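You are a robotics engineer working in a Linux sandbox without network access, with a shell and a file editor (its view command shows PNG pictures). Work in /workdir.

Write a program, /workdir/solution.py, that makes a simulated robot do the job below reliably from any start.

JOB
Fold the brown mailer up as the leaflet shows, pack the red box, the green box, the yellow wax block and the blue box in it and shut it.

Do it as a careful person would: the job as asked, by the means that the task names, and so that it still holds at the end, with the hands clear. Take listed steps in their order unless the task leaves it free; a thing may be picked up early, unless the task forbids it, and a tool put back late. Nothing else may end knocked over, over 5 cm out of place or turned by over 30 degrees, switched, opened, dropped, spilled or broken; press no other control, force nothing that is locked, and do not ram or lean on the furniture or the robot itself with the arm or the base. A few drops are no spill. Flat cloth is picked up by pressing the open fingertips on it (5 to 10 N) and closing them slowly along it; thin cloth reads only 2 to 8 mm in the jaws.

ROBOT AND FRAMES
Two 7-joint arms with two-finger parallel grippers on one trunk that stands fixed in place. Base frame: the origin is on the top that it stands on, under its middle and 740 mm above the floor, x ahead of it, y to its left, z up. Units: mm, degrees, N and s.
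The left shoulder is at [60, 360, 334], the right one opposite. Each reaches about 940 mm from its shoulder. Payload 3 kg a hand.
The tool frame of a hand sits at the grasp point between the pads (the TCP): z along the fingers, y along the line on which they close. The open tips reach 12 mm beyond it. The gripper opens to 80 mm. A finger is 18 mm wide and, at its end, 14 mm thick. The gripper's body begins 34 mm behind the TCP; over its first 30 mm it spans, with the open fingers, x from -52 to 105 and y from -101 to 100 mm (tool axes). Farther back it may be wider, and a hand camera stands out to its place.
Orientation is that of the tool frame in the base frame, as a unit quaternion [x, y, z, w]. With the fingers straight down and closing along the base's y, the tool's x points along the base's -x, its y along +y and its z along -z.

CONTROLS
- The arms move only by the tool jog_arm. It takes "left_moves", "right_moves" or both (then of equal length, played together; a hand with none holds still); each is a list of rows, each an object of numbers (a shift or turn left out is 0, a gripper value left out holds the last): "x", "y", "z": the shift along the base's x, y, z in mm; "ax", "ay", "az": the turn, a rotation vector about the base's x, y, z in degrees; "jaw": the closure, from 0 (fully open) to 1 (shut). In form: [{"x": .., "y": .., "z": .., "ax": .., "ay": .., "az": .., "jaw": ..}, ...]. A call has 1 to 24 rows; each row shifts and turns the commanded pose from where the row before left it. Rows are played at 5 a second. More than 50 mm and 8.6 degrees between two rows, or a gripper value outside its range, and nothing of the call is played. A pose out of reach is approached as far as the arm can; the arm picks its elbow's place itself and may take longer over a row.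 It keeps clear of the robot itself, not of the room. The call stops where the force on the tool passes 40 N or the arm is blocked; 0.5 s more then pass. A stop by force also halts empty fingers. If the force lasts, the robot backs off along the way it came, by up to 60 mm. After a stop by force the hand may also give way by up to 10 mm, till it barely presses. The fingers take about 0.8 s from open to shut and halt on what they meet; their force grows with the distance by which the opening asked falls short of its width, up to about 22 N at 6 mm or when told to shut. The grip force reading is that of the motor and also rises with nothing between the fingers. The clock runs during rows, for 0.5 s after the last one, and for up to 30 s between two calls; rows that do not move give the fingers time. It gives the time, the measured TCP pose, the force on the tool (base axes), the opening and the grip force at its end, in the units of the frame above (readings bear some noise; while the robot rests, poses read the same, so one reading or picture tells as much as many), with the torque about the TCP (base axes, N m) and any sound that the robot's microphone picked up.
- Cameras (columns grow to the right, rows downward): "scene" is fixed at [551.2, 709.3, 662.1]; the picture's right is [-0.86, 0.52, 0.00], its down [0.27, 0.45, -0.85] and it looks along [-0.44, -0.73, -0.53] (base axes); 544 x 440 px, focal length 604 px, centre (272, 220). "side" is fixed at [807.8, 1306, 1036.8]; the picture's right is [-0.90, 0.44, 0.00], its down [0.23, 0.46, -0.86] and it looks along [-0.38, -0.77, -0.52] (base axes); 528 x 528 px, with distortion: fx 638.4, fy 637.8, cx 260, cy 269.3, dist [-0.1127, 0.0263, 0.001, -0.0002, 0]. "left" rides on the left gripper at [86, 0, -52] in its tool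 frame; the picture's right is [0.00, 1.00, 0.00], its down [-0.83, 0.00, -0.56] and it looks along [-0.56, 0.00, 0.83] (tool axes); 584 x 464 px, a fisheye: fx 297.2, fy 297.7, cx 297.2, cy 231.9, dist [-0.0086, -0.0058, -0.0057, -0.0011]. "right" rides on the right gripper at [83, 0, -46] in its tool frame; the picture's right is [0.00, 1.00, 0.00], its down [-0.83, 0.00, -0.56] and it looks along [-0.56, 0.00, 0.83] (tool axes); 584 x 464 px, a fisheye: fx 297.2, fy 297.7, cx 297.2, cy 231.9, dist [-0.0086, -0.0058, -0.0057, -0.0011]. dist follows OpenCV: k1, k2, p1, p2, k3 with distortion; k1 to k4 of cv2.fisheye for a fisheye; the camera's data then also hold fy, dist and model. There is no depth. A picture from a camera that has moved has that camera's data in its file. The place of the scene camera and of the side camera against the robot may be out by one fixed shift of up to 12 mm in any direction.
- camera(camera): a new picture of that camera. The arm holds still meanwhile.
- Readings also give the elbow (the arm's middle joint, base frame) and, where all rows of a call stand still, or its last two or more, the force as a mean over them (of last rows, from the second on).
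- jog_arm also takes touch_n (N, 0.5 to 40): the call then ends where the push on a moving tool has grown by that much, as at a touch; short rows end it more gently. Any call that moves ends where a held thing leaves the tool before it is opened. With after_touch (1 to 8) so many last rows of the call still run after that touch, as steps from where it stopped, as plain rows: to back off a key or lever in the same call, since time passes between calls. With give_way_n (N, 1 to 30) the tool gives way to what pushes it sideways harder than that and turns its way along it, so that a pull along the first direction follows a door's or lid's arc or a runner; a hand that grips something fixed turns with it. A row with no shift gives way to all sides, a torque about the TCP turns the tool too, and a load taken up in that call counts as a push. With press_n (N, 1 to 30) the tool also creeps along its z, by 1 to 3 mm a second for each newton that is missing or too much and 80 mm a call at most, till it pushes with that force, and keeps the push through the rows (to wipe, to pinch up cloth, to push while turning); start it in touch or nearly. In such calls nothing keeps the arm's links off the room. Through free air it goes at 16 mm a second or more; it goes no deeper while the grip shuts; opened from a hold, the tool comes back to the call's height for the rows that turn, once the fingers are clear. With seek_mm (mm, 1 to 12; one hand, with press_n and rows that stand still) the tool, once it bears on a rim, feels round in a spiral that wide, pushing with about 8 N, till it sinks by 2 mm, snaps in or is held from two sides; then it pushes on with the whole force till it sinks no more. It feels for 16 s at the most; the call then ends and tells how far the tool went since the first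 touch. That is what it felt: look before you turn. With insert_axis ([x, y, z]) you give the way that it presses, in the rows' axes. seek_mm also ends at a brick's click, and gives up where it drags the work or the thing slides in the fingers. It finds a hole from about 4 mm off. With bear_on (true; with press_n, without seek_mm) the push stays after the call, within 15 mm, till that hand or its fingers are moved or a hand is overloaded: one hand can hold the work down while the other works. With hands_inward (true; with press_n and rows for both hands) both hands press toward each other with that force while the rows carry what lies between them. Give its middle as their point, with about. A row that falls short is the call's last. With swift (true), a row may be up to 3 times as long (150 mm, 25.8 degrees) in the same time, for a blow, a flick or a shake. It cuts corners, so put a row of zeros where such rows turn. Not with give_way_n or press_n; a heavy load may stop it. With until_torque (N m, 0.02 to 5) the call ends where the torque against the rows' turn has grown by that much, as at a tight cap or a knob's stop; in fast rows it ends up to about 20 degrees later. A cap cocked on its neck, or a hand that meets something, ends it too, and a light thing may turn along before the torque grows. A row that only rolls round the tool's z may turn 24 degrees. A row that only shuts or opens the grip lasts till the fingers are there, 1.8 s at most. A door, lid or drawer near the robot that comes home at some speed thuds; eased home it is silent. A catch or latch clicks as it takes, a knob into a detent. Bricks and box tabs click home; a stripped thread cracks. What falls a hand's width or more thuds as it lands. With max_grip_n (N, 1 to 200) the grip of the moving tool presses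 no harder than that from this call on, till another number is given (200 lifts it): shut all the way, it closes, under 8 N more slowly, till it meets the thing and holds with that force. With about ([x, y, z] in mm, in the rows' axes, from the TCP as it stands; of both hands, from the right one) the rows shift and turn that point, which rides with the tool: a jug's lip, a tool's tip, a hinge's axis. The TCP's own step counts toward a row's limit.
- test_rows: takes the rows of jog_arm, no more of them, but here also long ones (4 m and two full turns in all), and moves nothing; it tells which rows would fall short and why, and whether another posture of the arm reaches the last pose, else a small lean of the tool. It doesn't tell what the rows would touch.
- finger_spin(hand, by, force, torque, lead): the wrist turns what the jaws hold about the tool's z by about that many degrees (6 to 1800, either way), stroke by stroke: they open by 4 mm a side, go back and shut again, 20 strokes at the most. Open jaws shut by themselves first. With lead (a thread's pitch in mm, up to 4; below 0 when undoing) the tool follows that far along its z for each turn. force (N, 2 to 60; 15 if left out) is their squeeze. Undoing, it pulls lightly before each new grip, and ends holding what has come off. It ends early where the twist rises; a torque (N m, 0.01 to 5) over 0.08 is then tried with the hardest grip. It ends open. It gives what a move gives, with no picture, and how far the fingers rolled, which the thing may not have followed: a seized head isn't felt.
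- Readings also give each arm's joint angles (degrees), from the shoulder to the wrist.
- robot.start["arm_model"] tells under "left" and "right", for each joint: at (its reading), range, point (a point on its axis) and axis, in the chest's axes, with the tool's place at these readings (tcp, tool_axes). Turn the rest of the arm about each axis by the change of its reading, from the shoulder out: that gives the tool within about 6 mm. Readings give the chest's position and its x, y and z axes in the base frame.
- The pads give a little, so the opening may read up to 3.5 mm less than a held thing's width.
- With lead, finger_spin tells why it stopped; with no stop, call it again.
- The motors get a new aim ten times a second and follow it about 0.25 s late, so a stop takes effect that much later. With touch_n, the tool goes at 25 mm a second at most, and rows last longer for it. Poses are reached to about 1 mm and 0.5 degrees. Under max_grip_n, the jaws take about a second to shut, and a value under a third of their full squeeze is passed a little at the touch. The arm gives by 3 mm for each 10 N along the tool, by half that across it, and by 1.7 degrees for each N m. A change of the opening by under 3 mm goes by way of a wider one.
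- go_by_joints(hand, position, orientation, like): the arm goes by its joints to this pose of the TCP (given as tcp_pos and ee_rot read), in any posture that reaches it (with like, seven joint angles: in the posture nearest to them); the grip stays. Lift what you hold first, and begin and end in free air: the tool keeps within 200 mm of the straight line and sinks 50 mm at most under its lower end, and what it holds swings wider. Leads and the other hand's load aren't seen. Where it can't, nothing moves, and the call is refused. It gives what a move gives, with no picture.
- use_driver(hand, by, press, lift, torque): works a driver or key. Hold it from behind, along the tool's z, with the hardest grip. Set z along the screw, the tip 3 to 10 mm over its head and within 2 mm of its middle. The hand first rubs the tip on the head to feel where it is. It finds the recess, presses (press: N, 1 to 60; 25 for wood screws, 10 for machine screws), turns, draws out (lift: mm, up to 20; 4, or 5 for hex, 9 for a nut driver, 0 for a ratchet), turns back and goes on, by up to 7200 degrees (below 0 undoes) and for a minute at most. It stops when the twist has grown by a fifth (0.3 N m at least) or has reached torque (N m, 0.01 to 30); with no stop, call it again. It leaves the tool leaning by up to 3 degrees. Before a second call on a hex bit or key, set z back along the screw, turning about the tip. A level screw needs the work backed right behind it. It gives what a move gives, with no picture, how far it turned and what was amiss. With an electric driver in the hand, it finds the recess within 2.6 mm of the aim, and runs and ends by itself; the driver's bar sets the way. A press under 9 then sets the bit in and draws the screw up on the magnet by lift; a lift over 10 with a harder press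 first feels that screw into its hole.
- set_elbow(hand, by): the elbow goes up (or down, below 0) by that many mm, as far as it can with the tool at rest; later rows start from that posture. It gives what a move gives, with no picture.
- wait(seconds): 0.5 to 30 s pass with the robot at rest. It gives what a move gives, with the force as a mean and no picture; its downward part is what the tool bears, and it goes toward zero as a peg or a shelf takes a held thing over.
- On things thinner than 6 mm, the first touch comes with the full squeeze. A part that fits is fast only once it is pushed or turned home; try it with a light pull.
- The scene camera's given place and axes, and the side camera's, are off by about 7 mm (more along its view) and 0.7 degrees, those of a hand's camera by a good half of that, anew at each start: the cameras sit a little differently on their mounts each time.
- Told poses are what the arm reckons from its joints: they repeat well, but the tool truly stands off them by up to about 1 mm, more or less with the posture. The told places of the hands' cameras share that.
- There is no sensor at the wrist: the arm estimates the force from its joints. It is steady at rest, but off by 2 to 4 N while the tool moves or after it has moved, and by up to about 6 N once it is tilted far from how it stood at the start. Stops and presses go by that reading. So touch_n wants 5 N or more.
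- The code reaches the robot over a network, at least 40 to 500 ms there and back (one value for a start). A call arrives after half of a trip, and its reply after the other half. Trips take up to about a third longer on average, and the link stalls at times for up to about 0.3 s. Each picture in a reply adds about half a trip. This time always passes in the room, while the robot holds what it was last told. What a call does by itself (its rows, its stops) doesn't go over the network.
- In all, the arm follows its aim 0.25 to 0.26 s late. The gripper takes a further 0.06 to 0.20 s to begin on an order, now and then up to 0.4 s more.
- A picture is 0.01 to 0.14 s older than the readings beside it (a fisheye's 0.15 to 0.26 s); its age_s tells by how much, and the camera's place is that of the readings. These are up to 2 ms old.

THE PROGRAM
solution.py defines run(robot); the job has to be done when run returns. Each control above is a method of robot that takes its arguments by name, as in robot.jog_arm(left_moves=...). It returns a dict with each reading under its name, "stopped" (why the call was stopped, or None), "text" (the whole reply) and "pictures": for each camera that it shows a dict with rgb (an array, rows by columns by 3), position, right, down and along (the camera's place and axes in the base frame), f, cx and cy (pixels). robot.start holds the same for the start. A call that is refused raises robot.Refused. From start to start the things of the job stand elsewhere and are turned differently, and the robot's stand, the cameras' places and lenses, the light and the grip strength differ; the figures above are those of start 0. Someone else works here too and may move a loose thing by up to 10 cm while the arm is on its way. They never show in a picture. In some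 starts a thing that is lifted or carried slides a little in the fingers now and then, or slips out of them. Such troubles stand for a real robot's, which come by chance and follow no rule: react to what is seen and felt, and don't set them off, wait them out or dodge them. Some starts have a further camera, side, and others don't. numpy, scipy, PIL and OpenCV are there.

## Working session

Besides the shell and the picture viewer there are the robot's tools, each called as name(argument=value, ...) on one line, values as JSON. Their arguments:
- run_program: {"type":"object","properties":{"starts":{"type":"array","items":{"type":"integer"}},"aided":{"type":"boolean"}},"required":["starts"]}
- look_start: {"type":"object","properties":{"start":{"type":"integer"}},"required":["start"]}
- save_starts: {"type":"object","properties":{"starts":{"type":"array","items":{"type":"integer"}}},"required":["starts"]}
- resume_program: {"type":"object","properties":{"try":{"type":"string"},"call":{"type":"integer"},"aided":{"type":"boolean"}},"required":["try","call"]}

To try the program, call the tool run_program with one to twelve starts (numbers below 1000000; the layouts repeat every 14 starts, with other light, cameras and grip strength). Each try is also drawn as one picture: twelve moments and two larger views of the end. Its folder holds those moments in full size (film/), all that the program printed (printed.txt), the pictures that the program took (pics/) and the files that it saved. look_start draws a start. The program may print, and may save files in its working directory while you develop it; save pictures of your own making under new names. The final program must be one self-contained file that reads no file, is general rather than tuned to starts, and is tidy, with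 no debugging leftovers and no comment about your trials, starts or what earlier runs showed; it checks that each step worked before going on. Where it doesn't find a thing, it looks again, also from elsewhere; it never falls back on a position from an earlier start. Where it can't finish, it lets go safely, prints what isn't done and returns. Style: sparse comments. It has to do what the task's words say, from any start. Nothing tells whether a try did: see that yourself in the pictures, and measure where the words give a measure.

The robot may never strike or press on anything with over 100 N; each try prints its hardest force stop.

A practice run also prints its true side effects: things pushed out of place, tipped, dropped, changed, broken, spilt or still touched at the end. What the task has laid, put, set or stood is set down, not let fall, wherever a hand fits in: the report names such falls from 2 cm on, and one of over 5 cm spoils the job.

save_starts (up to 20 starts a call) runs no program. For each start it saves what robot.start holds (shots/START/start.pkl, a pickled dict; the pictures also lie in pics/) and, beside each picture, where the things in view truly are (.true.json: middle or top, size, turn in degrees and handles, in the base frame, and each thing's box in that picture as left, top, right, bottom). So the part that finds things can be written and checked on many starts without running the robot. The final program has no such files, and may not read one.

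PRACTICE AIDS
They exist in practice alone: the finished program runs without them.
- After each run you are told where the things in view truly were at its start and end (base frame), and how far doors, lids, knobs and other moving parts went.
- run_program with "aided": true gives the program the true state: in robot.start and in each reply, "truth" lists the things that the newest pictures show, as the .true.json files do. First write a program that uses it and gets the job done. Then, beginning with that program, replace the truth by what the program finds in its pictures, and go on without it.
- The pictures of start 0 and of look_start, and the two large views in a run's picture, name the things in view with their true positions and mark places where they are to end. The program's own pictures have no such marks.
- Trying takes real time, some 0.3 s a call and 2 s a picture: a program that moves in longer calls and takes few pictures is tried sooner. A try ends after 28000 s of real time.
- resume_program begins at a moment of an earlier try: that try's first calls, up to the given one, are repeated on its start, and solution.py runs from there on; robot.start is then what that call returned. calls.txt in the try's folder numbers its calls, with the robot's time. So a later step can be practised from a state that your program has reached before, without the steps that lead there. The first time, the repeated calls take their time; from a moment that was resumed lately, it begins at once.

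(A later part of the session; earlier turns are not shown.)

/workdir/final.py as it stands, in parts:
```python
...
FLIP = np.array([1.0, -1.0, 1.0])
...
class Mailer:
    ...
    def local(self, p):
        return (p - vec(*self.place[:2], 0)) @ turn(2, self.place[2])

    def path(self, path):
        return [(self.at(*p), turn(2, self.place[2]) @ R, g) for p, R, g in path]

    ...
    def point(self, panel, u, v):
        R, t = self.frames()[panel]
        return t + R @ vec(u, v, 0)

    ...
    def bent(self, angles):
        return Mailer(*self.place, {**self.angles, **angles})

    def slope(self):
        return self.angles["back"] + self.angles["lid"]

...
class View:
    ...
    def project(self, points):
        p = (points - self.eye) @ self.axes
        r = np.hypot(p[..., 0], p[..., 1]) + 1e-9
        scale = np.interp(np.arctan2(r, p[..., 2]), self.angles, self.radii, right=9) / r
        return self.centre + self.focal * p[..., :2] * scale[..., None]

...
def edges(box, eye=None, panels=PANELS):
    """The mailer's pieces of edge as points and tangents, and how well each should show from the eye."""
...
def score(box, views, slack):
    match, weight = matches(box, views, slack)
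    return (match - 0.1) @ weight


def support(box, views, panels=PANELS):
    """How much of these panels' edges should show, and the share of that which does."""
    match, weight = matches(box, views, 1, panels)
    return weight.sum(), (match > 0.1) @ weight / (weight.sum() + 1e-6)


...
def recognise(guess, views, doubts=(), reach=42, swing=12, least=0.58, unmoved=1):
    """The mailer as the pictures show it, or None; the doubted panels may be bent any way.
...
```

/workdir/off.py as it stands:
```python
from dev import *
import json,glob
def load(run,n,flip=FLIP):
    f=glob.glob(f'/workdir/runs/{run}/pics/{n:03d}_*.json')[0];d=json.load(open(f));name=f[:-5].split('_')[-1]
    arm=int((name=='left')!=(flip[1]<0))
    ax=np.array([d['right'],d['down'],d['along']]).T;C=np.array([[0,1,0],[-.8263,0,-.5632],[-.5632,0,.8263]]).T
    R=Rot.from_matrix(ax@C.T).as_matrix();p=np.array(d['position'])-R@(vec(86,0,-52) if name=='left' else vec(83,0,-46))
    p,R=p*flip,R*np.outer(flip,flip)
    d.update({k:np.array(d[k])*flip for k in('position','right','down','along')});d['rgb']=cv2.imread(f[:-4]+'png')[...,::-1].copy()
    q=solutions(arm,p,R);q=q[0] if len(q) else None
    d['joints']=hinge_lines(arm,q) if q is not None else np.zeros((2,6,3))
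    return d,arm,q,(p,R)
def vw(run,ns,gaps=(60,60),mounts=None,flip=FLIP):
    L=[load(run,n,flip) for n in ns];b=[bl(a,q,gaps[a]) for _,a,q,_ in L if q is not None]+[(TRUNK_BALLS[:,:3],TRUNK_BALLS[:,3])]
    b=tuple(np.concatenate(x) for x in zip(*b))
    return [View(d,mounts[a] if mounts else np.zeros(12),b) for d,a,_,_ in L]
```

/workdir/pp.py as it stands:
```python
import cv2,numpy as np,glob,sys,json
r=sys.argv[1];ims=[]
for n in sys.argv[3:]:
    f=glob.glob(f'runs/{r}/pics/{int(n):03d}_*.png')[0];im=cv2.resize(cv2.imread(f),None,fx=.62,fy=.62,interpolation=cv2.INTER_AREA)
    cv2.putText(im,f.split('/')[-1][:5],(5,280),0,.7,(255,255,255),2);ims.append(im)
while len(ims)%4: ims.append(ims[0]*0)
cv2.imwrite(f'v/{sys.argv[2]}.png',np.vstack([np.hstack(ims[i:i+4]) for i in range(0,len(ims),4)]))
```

View /workdir/v/a.png

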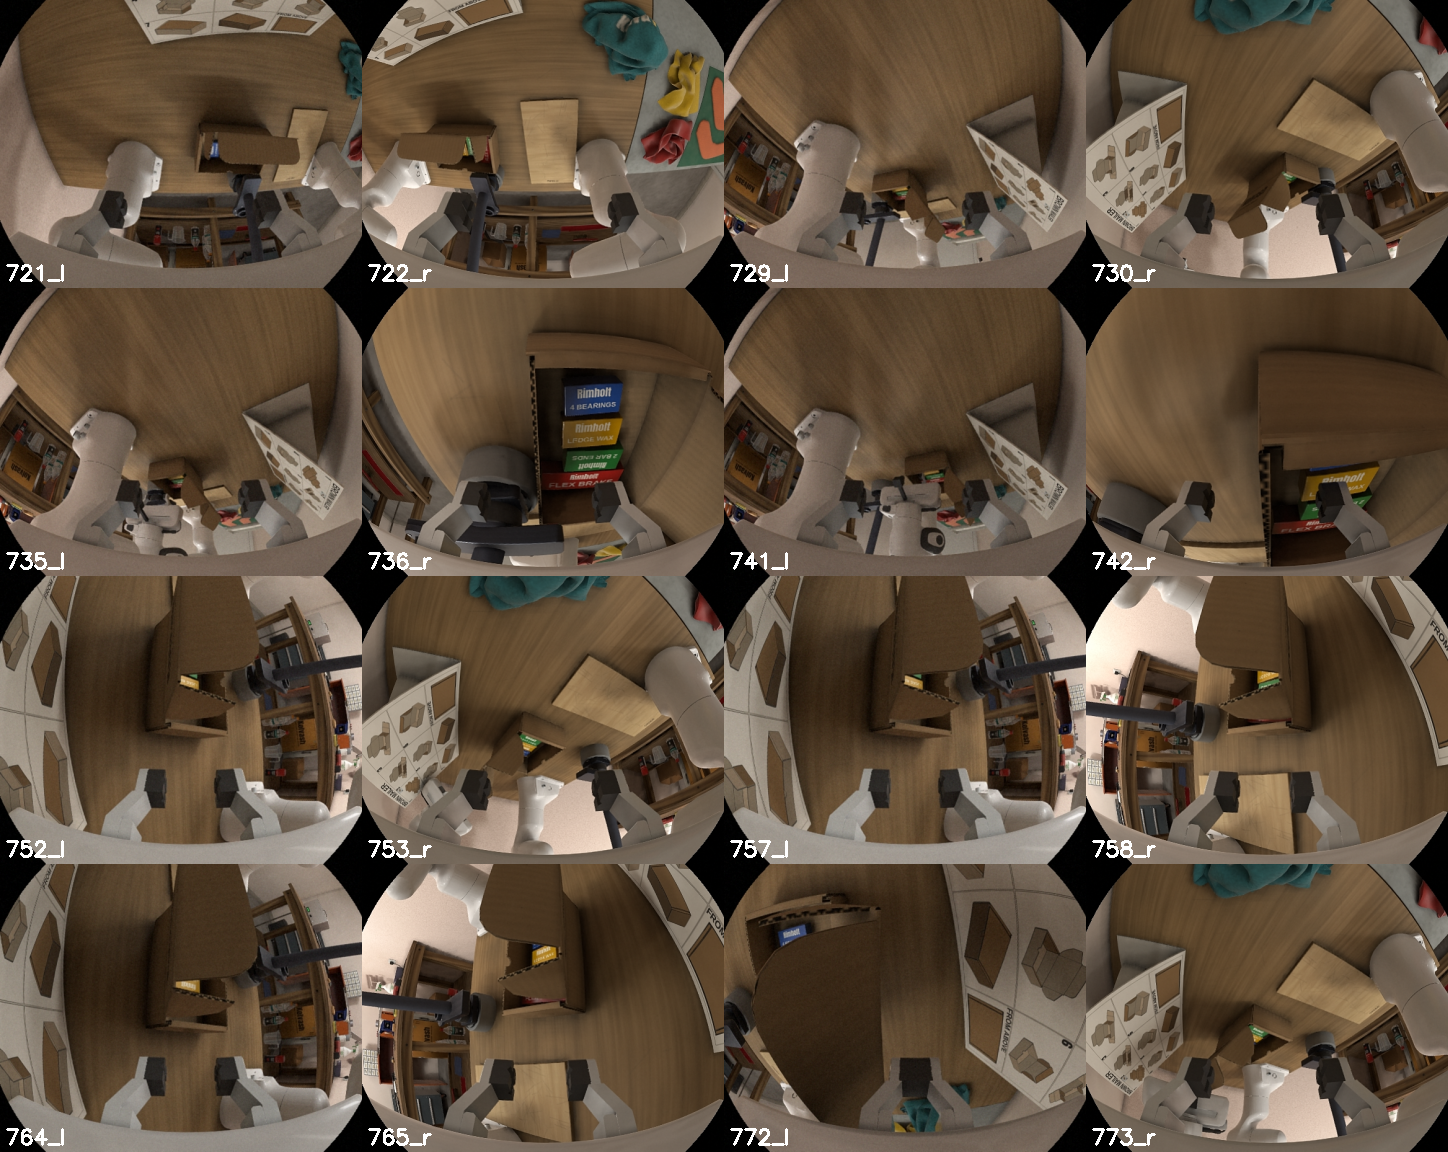

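View /workdir/v/b.png

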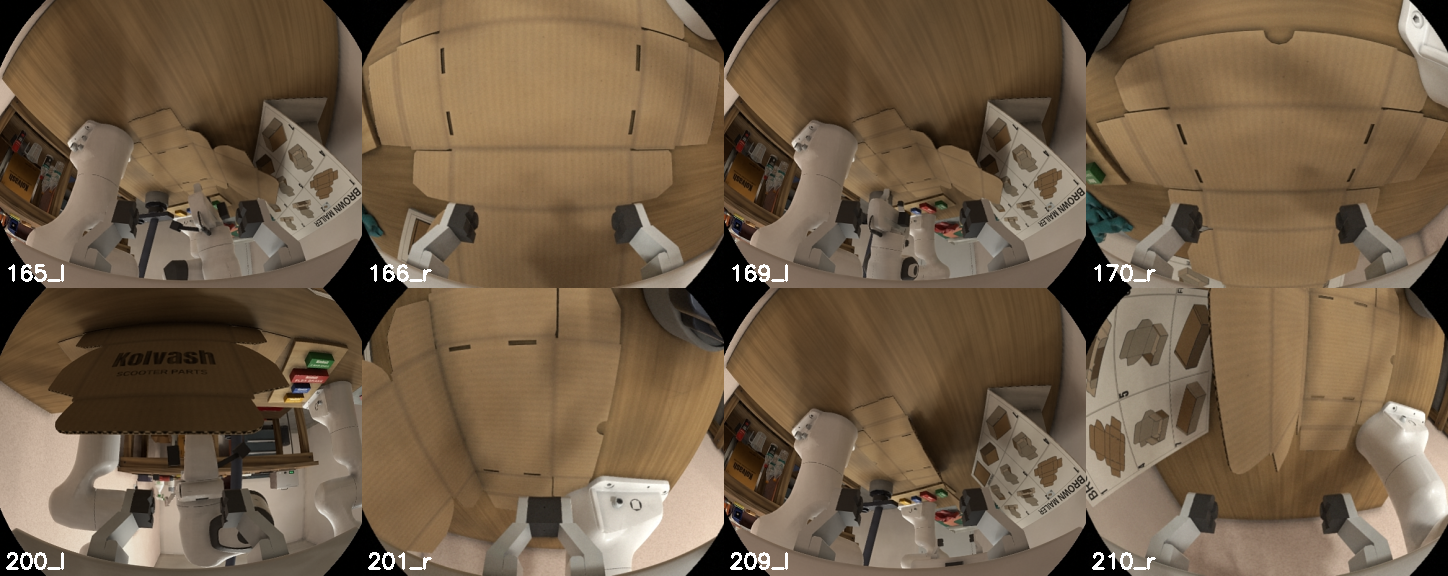

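```bash
cd /workdir && ls runs/090_start214/pics | grep png | tail -52 | head -30 | tr '\n' ' '; echo; ls runs/090_start225/pics | grep png | tail -26 | tr '\n' ' '; echo;  ls runs/090_start212/pics | grep png | tail -26 | tr '\n' ' '; echo; sed -n 600,642p runs/090_start214/calls.txt | tr '\n' ';'; nproc
```

```text
595_right.png 603_left.png 608_left.png 614_left.png 615_right.png 624_left.png 631_left.png 632_right.png 636_left.png 637_right.png 647_left.png 648_right.png 656_left.png 657_right.png 663_left.png 664_right.png 669_left.png 670_right.png 676_left.png 677_right.png 682_left.png 684_right.png 688_left.png 689_right.png 695_left.png 696_right.png 703_left.png 704_right.png 721_left.png 722_right.png 
609_left.png 610_right.png 616_left.png 617_right.png 624_left.png 625_right.png 630_left.png 631_right.png 636_left.png 637_right.png 642_left.png 643_right.png 647_left.png 648_right.png 655_left.png 656_right.png 663_left.png 664_right.png 671_left.png 672_right.png 678_left.png 679_right.png 685_left.png 686_right.png 697_left.png 698_right.png 
620_right.png 621_left.png 627_right.png 628_left.png 635_right.png 636_left.png 641_right.png 642_left.png 648_right.png 649_left.png 654_right.png 655_left.png 659_right.png 660_left.png 667_right.png 668_left.png 675_right.png 676_left.png 683_right.png 684_left.png 690_right.png 691_left.png 697_right.png 698_left.png 709_right.png 710_left.png 
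600 1441.3 s jog_arm;601 1445.1 s jog_arm;602 1449.0 s wait;603 1452.6 s jog_arm;604 1453.9 s wait;605 1454.3 s camera;606 1455.1 s camera;607 1459.5 s go_by_joints;608 1460.8 s go_by_joints;609 1462.9 s jog_arm;610 1464.3 s wait;611 1464.8 s camera;612 1465.5 s camera;613 1472.4 s jog_arm;614 1473.5 s jog_arm;615 1480.3 s wait;616 1483.8 s jog_arm;617 1485.2 s wait;618 1485.6 s camera;619 1486.5 s camera;620 1491.5 s go_by_joints;621 1493.0 s go_by_joints;622 1494.5 s jog_arm;623 1495.9 s wait;624 1496.2 s camera;625 1497.0 s camera;626 1504.0 s go_by_joints;627 1505.4 s jog_arm;628 1506.7 s wait;629 1507.1 s camera;630 1507.9 s camera;631 1515.4 s jog_arm;632 1517.5 s jog_arm;633 1523.3 s wait;634 1527.0 s jog_arm;635 1528.4 s wait;636 1528.8 s camera;637 1529.6 s camera;638 1536.7 s go_by_joints;639 1538.6 s jog_arm;640 1541.9 s go_by_joints;641 1543.7 s go_by_joints;642 1545.3 s jog_arm;2
```

```bash
cd /workdir && python3 pp.py 090_start214 a 656 657 669 670 676 677 682 684 688 689 695 696 703 704 721 722 && cat > t.py <<'E'
from off import *
import sys
base={'front':90,'back':88}
for s in(1,-1): base.update({('front ear',s):90,('back ear',s):90,('outer',s):90,('rim',s):80,('inner',s):100,('wing',s):55})
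def seq(run,pairs,flip,box):
    for ns,g,d,b in pairs:
        V=vw(run,ns,g,flip=flip);box=box.bent(b);r=recognise(box,V,d,least=.3)
        if r is None: print(ns,None);continue
        box=r;print(run,ns,r.place,{k:round(r.angles[k]) for k in('back','lid','tuck',('wing',1),('wing',-1))},round(support(r,V)[1],2),flush=True)
W=[('wing',1),('wing',-1)]
if sys.argv[1]=='a':
    seq('090_start214',[((656,657),(60,60),['tuck','lid']+W,{}),((663,664),(60,60),['tuck'],{'tuck':27}),((676,677),(0,60),['tuck'],{'tuck':60}),((688,689),(29,29),['tuck','lid'],{}),((695,696),(29,29),W,{W[0]:85,W[1]:85}),((703,704),(0,60),[],{}),((721,722),(80,80),['lid','tuck'],{})],FLIP,Mailer(238,-45,-86,base))
else:
    seq('090_start222',[((200,201),(40,0),['back','lid'],{}),((209,210),(60,60),[],{}),((209,210),(60,60),['tuck','lid','back'],{})],FLIP,Mailer(145,-147,-93,{'back':75,'lid':-4}))
E
(python3 t.py a & python3 t.py b; wait)
```

```text
090_start214 (656, 657) [244.5 -44.6 -85.2] {'back': 82, 'lid': -7, 'tuck': -2, ('wing', 1): 54, ('wing', -1): 56} 0.68
(200, 201) None
090_start222 (209, 210) [ 191.  -104.3  -85.7] {'back': 72, 'lid': -3, 'tuck': 13, ('wing', 1): 2, ('wing', -1): 0} 0.47
090_start214 (663, 664) [247.1 -45.2 -85.4] {'back': 85, 'lid': -8, 'tuck': 31, ('wing', 1): 54, ('wing', -1): 55} 0.71
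090_start214 (676, 677) [245.2 -45.2 -85.4] {'back': 84, 'lid': -9, 'tuck': 57, ('wing', 1): 54, ('wing', -1): 51} 0.71
090_start222 (209, 210) [ 198.6 -158.7  -86.5] {'back': 76, 'lid': -10, 'tuck': 25, ('wing', 1): 2, ('wing', -1): 0} 0.69
090_start214 (688, 689) [234.  -46.2 -85. ] {'back': 86, 'lid': -14, 'tuck': 53, ('wing', 1): 58, ('wing', -1): 57} 0.64
090_start214 (695, 696) [229.4 -54.  -84.7] {'back': 84, 'lid': -14, 'tuck': 53, ('wing', 1): 68, ('wing', -1): 86} 0.58
090_start214 (703, 704) [243.  -47.4 -84.5] {'back': 85, 'lid': -15, 'tuck': 53, ('wing', 1): 69, ('wing', -1): 86} 0.6
090_start214 (721, 722) [261.4 -46.  -85.9] {'back': 84, 'lid': 49, 'tuck': 55, ('wing', 1): 69, ('wing', -1): 86} 0.36
```

View /workdir/v/a.png

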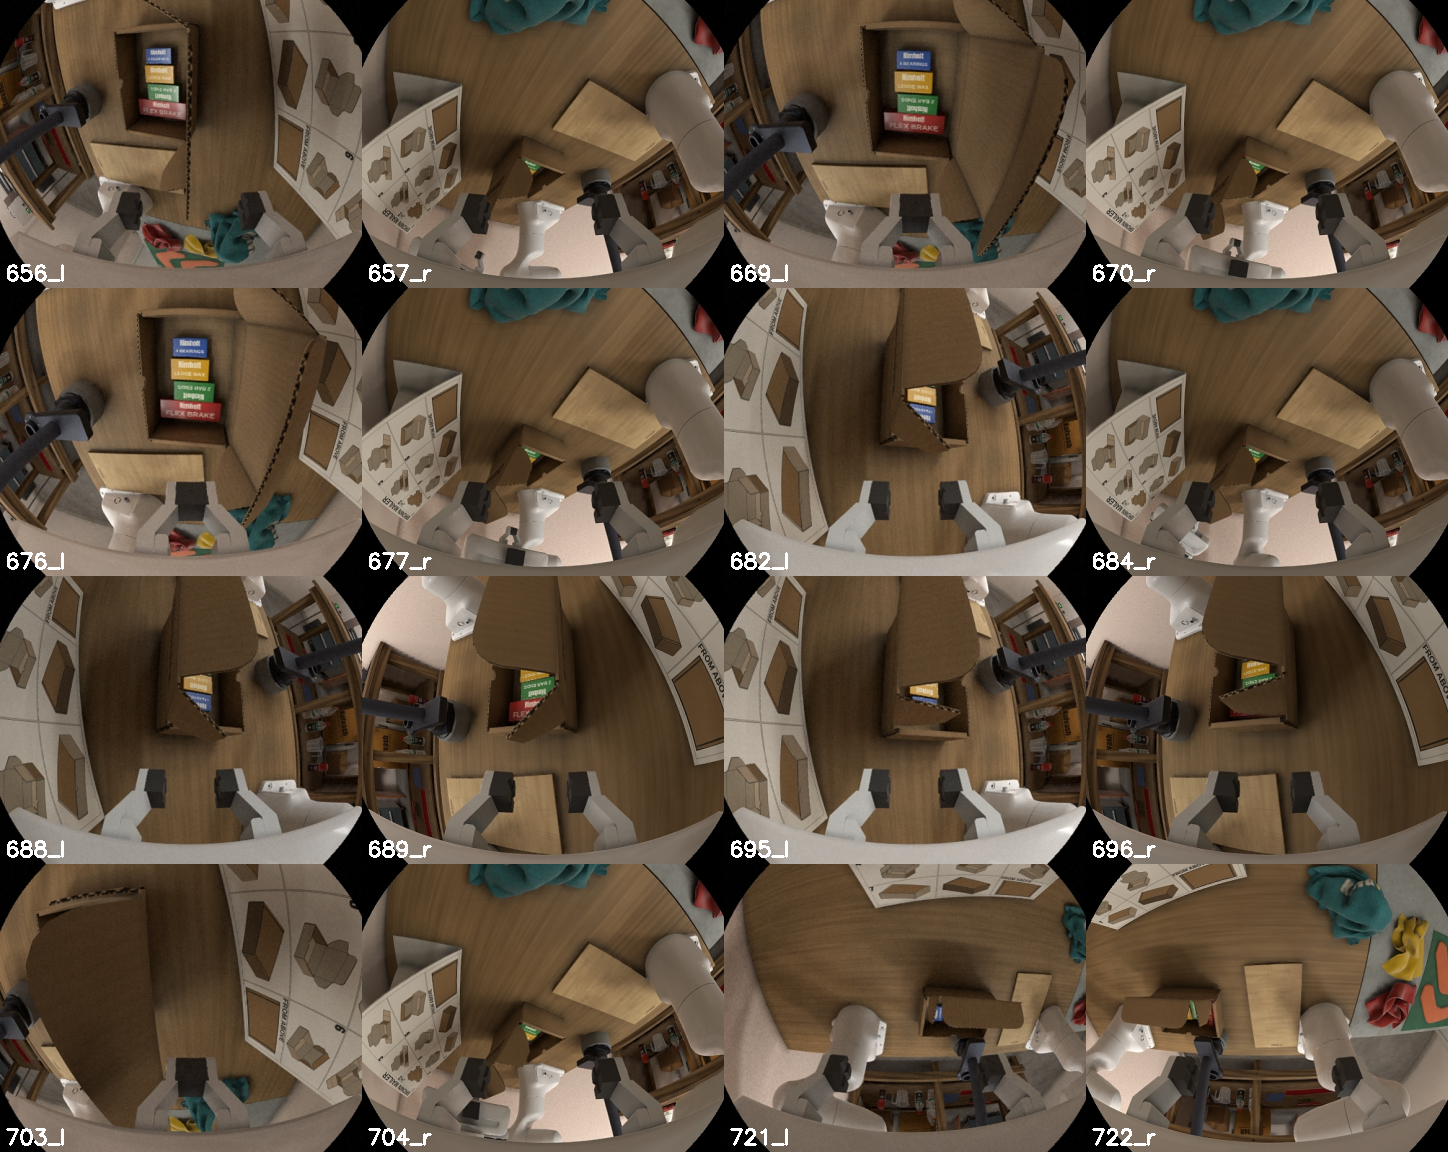

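View /workdir/runs/090_start222/film.png

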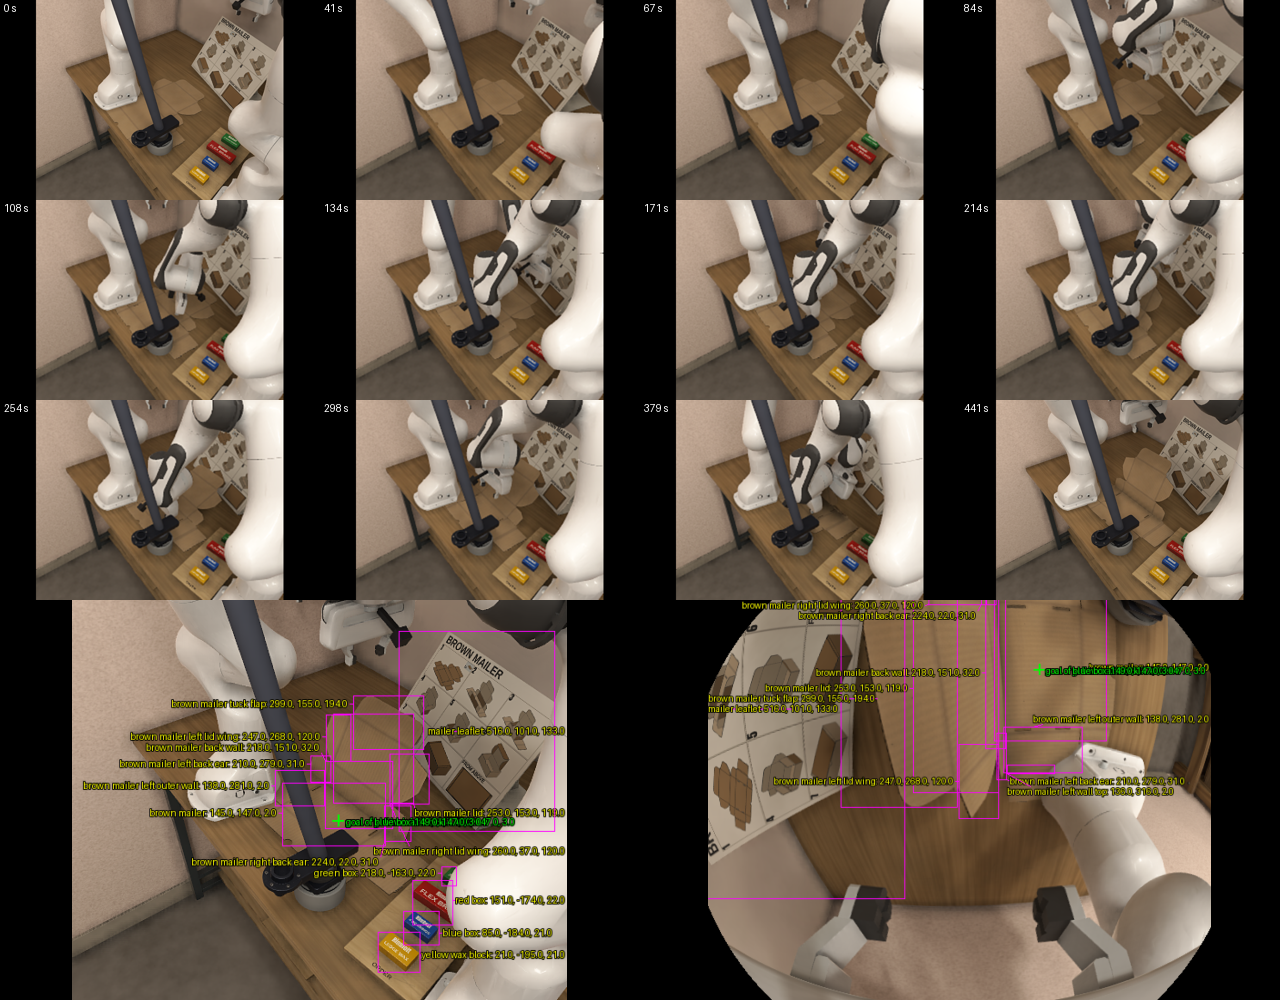

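```bash
cd /workdir && cat > t.py <<'E'
from off import *
import sys,os
base={'front':90,'back':87,'lid':-6,'tuck':58}
for s in(1,-1): base.update({('front ear',s):90,('back ear',s):90,('outer',s):90,('rim',s):80,('inner',s):100,('wing',s):84})
runs=sorted(glob.glob('runs/08[5-7]_start2*')+glob.glob('runs/090_start2*'))[int(sys.argv[1])::2]
for r in runs:
    st=int(r[-3:])
    if st in(211,222,208): continue
    fs=sorted(glob.glob(r+'/pics/*.png'));ns=[int(os.path.basename(f)[:3]) for f in fs]
    flip=FLIP if 'left' in fs[-2] else np.ones(3)
    pair=ns[-10:-8] if st!=214 else (703,704)
    V=vw(r[5:],pair,(0,60),flip=flip);b=recognise(Mailer(238,-45,-86,base),V,[],least=.3)
    print(st,st%14,pair,b.place,{k:round(b.angles[k]) for k in('back','lid','tuck')},'slope',round(b.slope()),round(support(b,V)[1],2),'tcp',b.local(load(r[5:],pair[0],flip)[3][0]),'stop at',load(r[5:],ns[-5],flip)[3][0],flush=True)
E
(OMP_NUM_THREADS=1 python3 t.py 0 & OMP_NUM_THREADS=1 python3 t.py 1; wait); python3 - <<'E'
import cv2,numpy as np
r='/workdir/runs/090_start222/pics/'
cv2.imwrite('/workdir/v/b.png',np.vstack([np.hstack([cv2.imread(r+a+'.png') for a in row]) for row in(('200_left','201_right'),('209_left','210_right'))]))
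E
```

```text
200 4 [689, 690] [231.5 -43.8 -84.8] {'back': 86, 'lid': -7, 'tuck': 61} slope 79 0.75 tcp [  2.3 118.7 221.9] stop at [335.8  70.6 121.4]
201 5 [611, 612] [237.6 -49.6 -87. ] {'back': 83, 'lid': -1, 'tuck': 55} slope 82 0.68 tcp [  0.5 111.4 230.3] stop at [340.5  59.5 119.2]
202 6 [531, 532] [239.1 -42.9 -84.9] {'back': 86, 'lid': -6, 'tuck': 59} slope 80 0.67 tcp [  3.8 110.1 230.3] stop at [336.3  65.2 120. ]
203 7 [571, 572] [245.5 -45.1 -85.4] {'back': 86, 'lid': -5, 'tuck': 59} slope 81 0.68 tcp [  0.9 107.2 230.1] stop at [341.6  64.6 119.6]
204 8 [534, 535] [229.2 -42.4 -84. ] {'back': 83, 'lid': -3, 'tuck': 58} slope 80 0.56 tcp [  0.7 116.9 229.7] stop at [331.8  70.1 119.6]
205 9 [540, 541] [235.3 -51.4 -86.7] {'back': 89, 'lid': -9, 'tuck': 58} slope 80 0.69 tcp [  2.2 117.  231.1] stop at [342.4  56.  119.9]
206 10 [591, 592] [238.3 -40.5 -88.5] {'back': 87, 'lid': -6, 'tuck': 57} slope 81 0.64 tcp [  7.6 109.3 230.1] stop at [340.9  58.6 119.4]
207 11 [545, 546] [238.7 -46.7 -83.6] {'back': 86, 'lid': -5, 'tuck': 58} slope 81 0.58 tcp [  4.6 112.  230. ] stop at [334.5  61.5 120.1]
209 13 [617, 618] [234.  -46.8 -85.3] {'back': 86, 'lid': -7, 'tuck': 65} slope 80 0.72 tcp [  1.8 115.8 229. ] stop at [333.2  63.2 119.6]
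210 0 [521, 522] [237.9 -40.5 -85.5] {'back': 88, 'lid': -7, 'tuck': 59} slope 81 0.65 tcp [  6.5 112.6 230.3] stop at [338.7  64.8 119.9]
212 2 [675, 676] [236.8 -46.8 -86.8] {'back': 87, 'lid': -6, 'tuck': 56} slope 81 0.6 tcp [  0.2 123.7 230.2] stop at [346.2  64.2 119.8]
214 4 (703, 704) [242.3 -50.8 -84.7] {'back': 80, 'lid': -6, 'tuck': 58} slope 74 0.67 tcp [  1.6 127.3 211.3] stop at [372.1 303.6 295.5]
225 1 [663, 664] [231.9 -44.8 -86.5] {'back': 86, 'lid': -7, 'tuck': 57} slope 79 0.62 tcp [  0.4 122.1 219. ] stop at [334.3  66.9 121.6]
```

View /workdir/v/b.png

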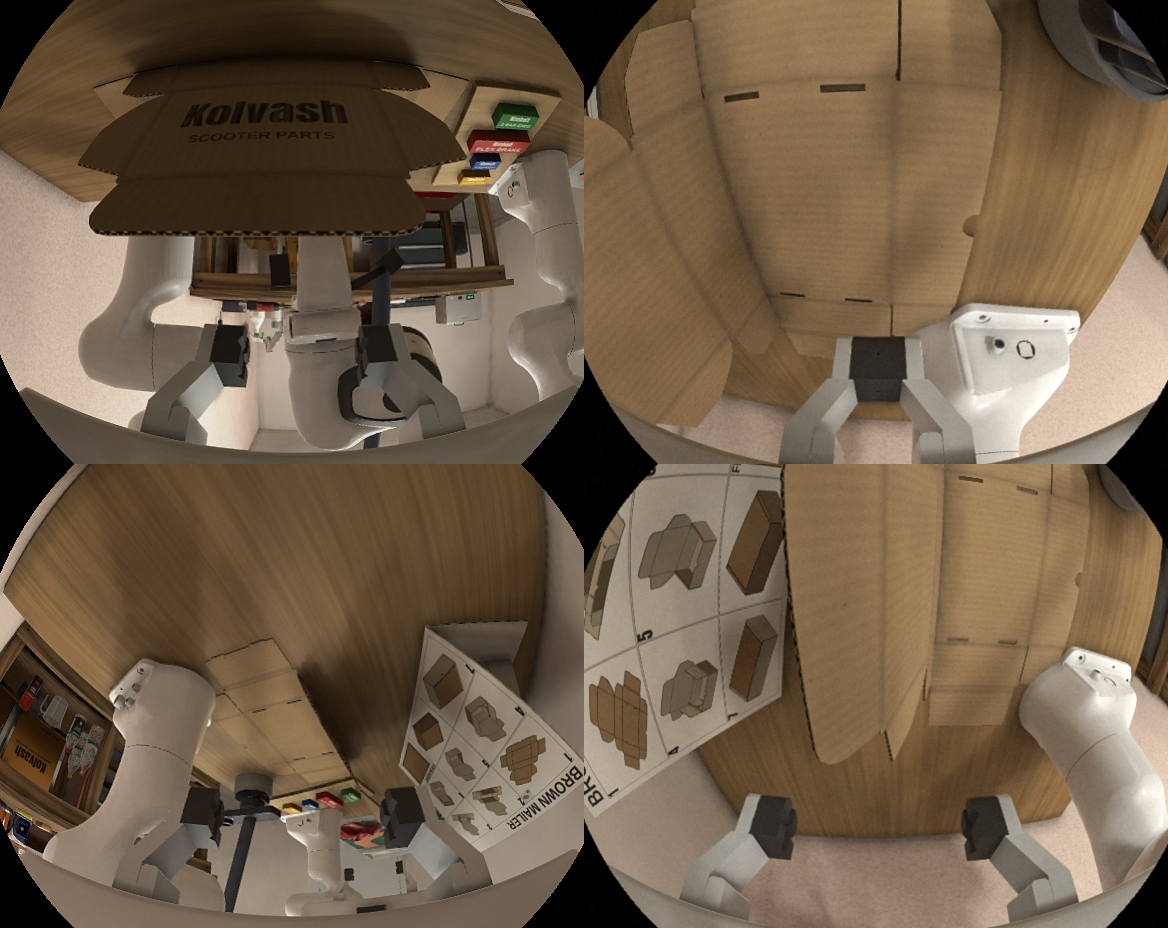

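```bash
cd /workdir && cat > t.py <<'E'
from off import *
import sys
def draw(v,b):
    im=v.rgb[...,::-1].copy();p,_,d=edges(b,v.eye)
    for x,y in v.project(p[d>0]): cv2.circle(im,(int(x),int(y)),1,(0,255,0),-1)
    return im
def sh(t,b,V): print(t,b.place,{k:round(b.angles[k]) for k in('back','lid','tuck')},np.round(support(b,V),2).tolist(),round(score(b,V,1)),flush=True)
r='090_start222';ims=[]
if sys.argv[1]=='a':
  for ns,g in(((200,201),(40,0)),((209,210),(60,60))):
    V=vw(r,ns,g);print(ns,[load(r,n)[3][0] for n in ns])
    best=[]
    for t in(-20,0,25):
        b=recognise(Mailer(198,-158,-87,dict(back=75,lid=-8,tuck=t)),V,[],least=0);sh(t,b,V);best.append(b)
    b=recognise(Mailer(198,-158,-87,dict(back=75,lid=-4,tuck=0)),V,['back','lid'],least=0);sh('as run',b,V)
    b=recognise(Mailer(198,-158,-87,dict(back=75,lid=-4,tuck=0)),V,['back','lid','tuck'],least=0);sh('doubt tuck',b,V)
    b=max(best+[b],key=lambda b:score(b,V,1));ims.append(np.hstack([draw(v,b) for v in V]));print('edge',b.point('tuck',0,300),b.local(b.point('tuck',0,300)),b.local(load(r,ns[1])[3][0]))
  cv2.imwrite('v/b.png',np.vstack(ims))
else:
  for r in('090_start214','090_start225','085_start200',glob.glob('runs/08[5-7]_start208')[0][5:]):
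    fs=sorted(glob.glob('runs/'+r+'/pics/*.png'));ns=[int(os.path.basename(f)[:3]) for f in fs]
    for a,n in zip(ns,ns[1:]):
        if 120<n<300 and 'right' in fs[ns.index(n)]:
            d=json.load(open(fs[ns.index(n)][:-3]+'json'))
            if 300<d['position'][2]<380 and abs(d['along'][2]+.826)<.02:
                V=vw(r,(a,n));b=recognise(Mailer(195,-165,-93,dict(back=75,lid=-4)),V,['back','lid','tuck'],least=0);sh((r,n),b,V);print('   edge',b.local(b.point('tuck',0,300)),'tcp',b.local(load(r,n)[3][0]));break
E
(OMP_NUM_THREADS=1 python3 t.py a >a.txt 2>&1 & OMP_NUM_THREADS=1 python3 t.py b; wait; cat a.txt)
```

```text
('090_start214', 195) [ 195.1 -151.3  -94.8] {'back': 74, 'lid': -9, 'tuck': -14} [410.03, 0.84] 125
   edge [ -0.  165.4 212.5] tcp [-37.9 159.3 279.8]
('090_start225', 238) [ 204.9 -182.4 -100.9] {'back': 78, 'lid': -6, 'tuck': -7} [425.51, 0.75] 106
   edge [  0.  138.4 225.1] tcp [-44.5 135.1 292.7]
('085_start200', 195) [ 193.6 -156.2  -93.1] {'back': 82, 'lid': -5, 'tuck': -1} [431.13, 0.65] 67
   edge [ -0. 111. 233.] tcp [-45.2 106.1 300.1]
('087_start208', 203) [ 184.3 -159.6  -86.5] {'back': 83, 'lid': -8, 'tuck': 2} [442.48, 0.7] 79
   edge [  0.  115.4 231.8] tcp [-44.9 105.  300.1]
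(200, 201) [array([ 377.1, -126.3,  271.3]), array([ 134.2, -119.3,  143.8])]
-20 [ 203.2 -161.7  -86.7] {'back': 79, 'lid': -11, 'tuck': -16} [506.26, 0.58] 50
0 [ 202.9 -159.1  -86.8] {'back': 79, 'lid': -11, 'tuck': -14} [502.76, 0.56] 40
25 [ 202.8 -158.2  -86.8] {'back': 79, 'lid': -11, 'tuck': 28} [500.46, 0.54] 31
as run [ 203.1 -159.1  -86.8] {'back': 79, 'lid': -11, 'tuck': -16} [504.05, 0.55] 43
doubt tuck [ 203.1 -159.   -86.8] {'back': 79, 'lid': -11, 'tuck': -16} [504.0, 0.55] 43
edge [ 355.4 -152.9  217.5] [  0.  152.4 217.5] [-46.3 -66.5 143.8]
(209, 210) [array([ 369.7, -520.5,  299.7]), array([ 331.5, -192.8,  293.8])]
-20 [ 202.2 -163.2  -87.1] {'back': 78, 'lid': -12, 'tuck': -21} [403.39, 0.77] 89
0 [ 202.2 -159.5  -87.5] {'back': 75, 'lid': -8, 'tuck': -18} [389.23, 0.7] 78
25 [ 198.5 -163.5  -86.7] {'back': 75, 'lid': -8, 'tuck': 24} [381.09, 0.72] 68
as run [ 198.5 -163.5  -86.6] {'back': 72, 'lid': -3, 'tuck': 16} [386.57, 0.68] 64
doubt tuck [ 198.6 -163.6  -86.7] {'back': 72, 'lid': -3, 'tuck': 20} [387.19, 0.7] 64
edge [ 365.2 -154.9  210.7] [ -0.  163.2 210.7] [ 36.1 127.7 293.8]
```

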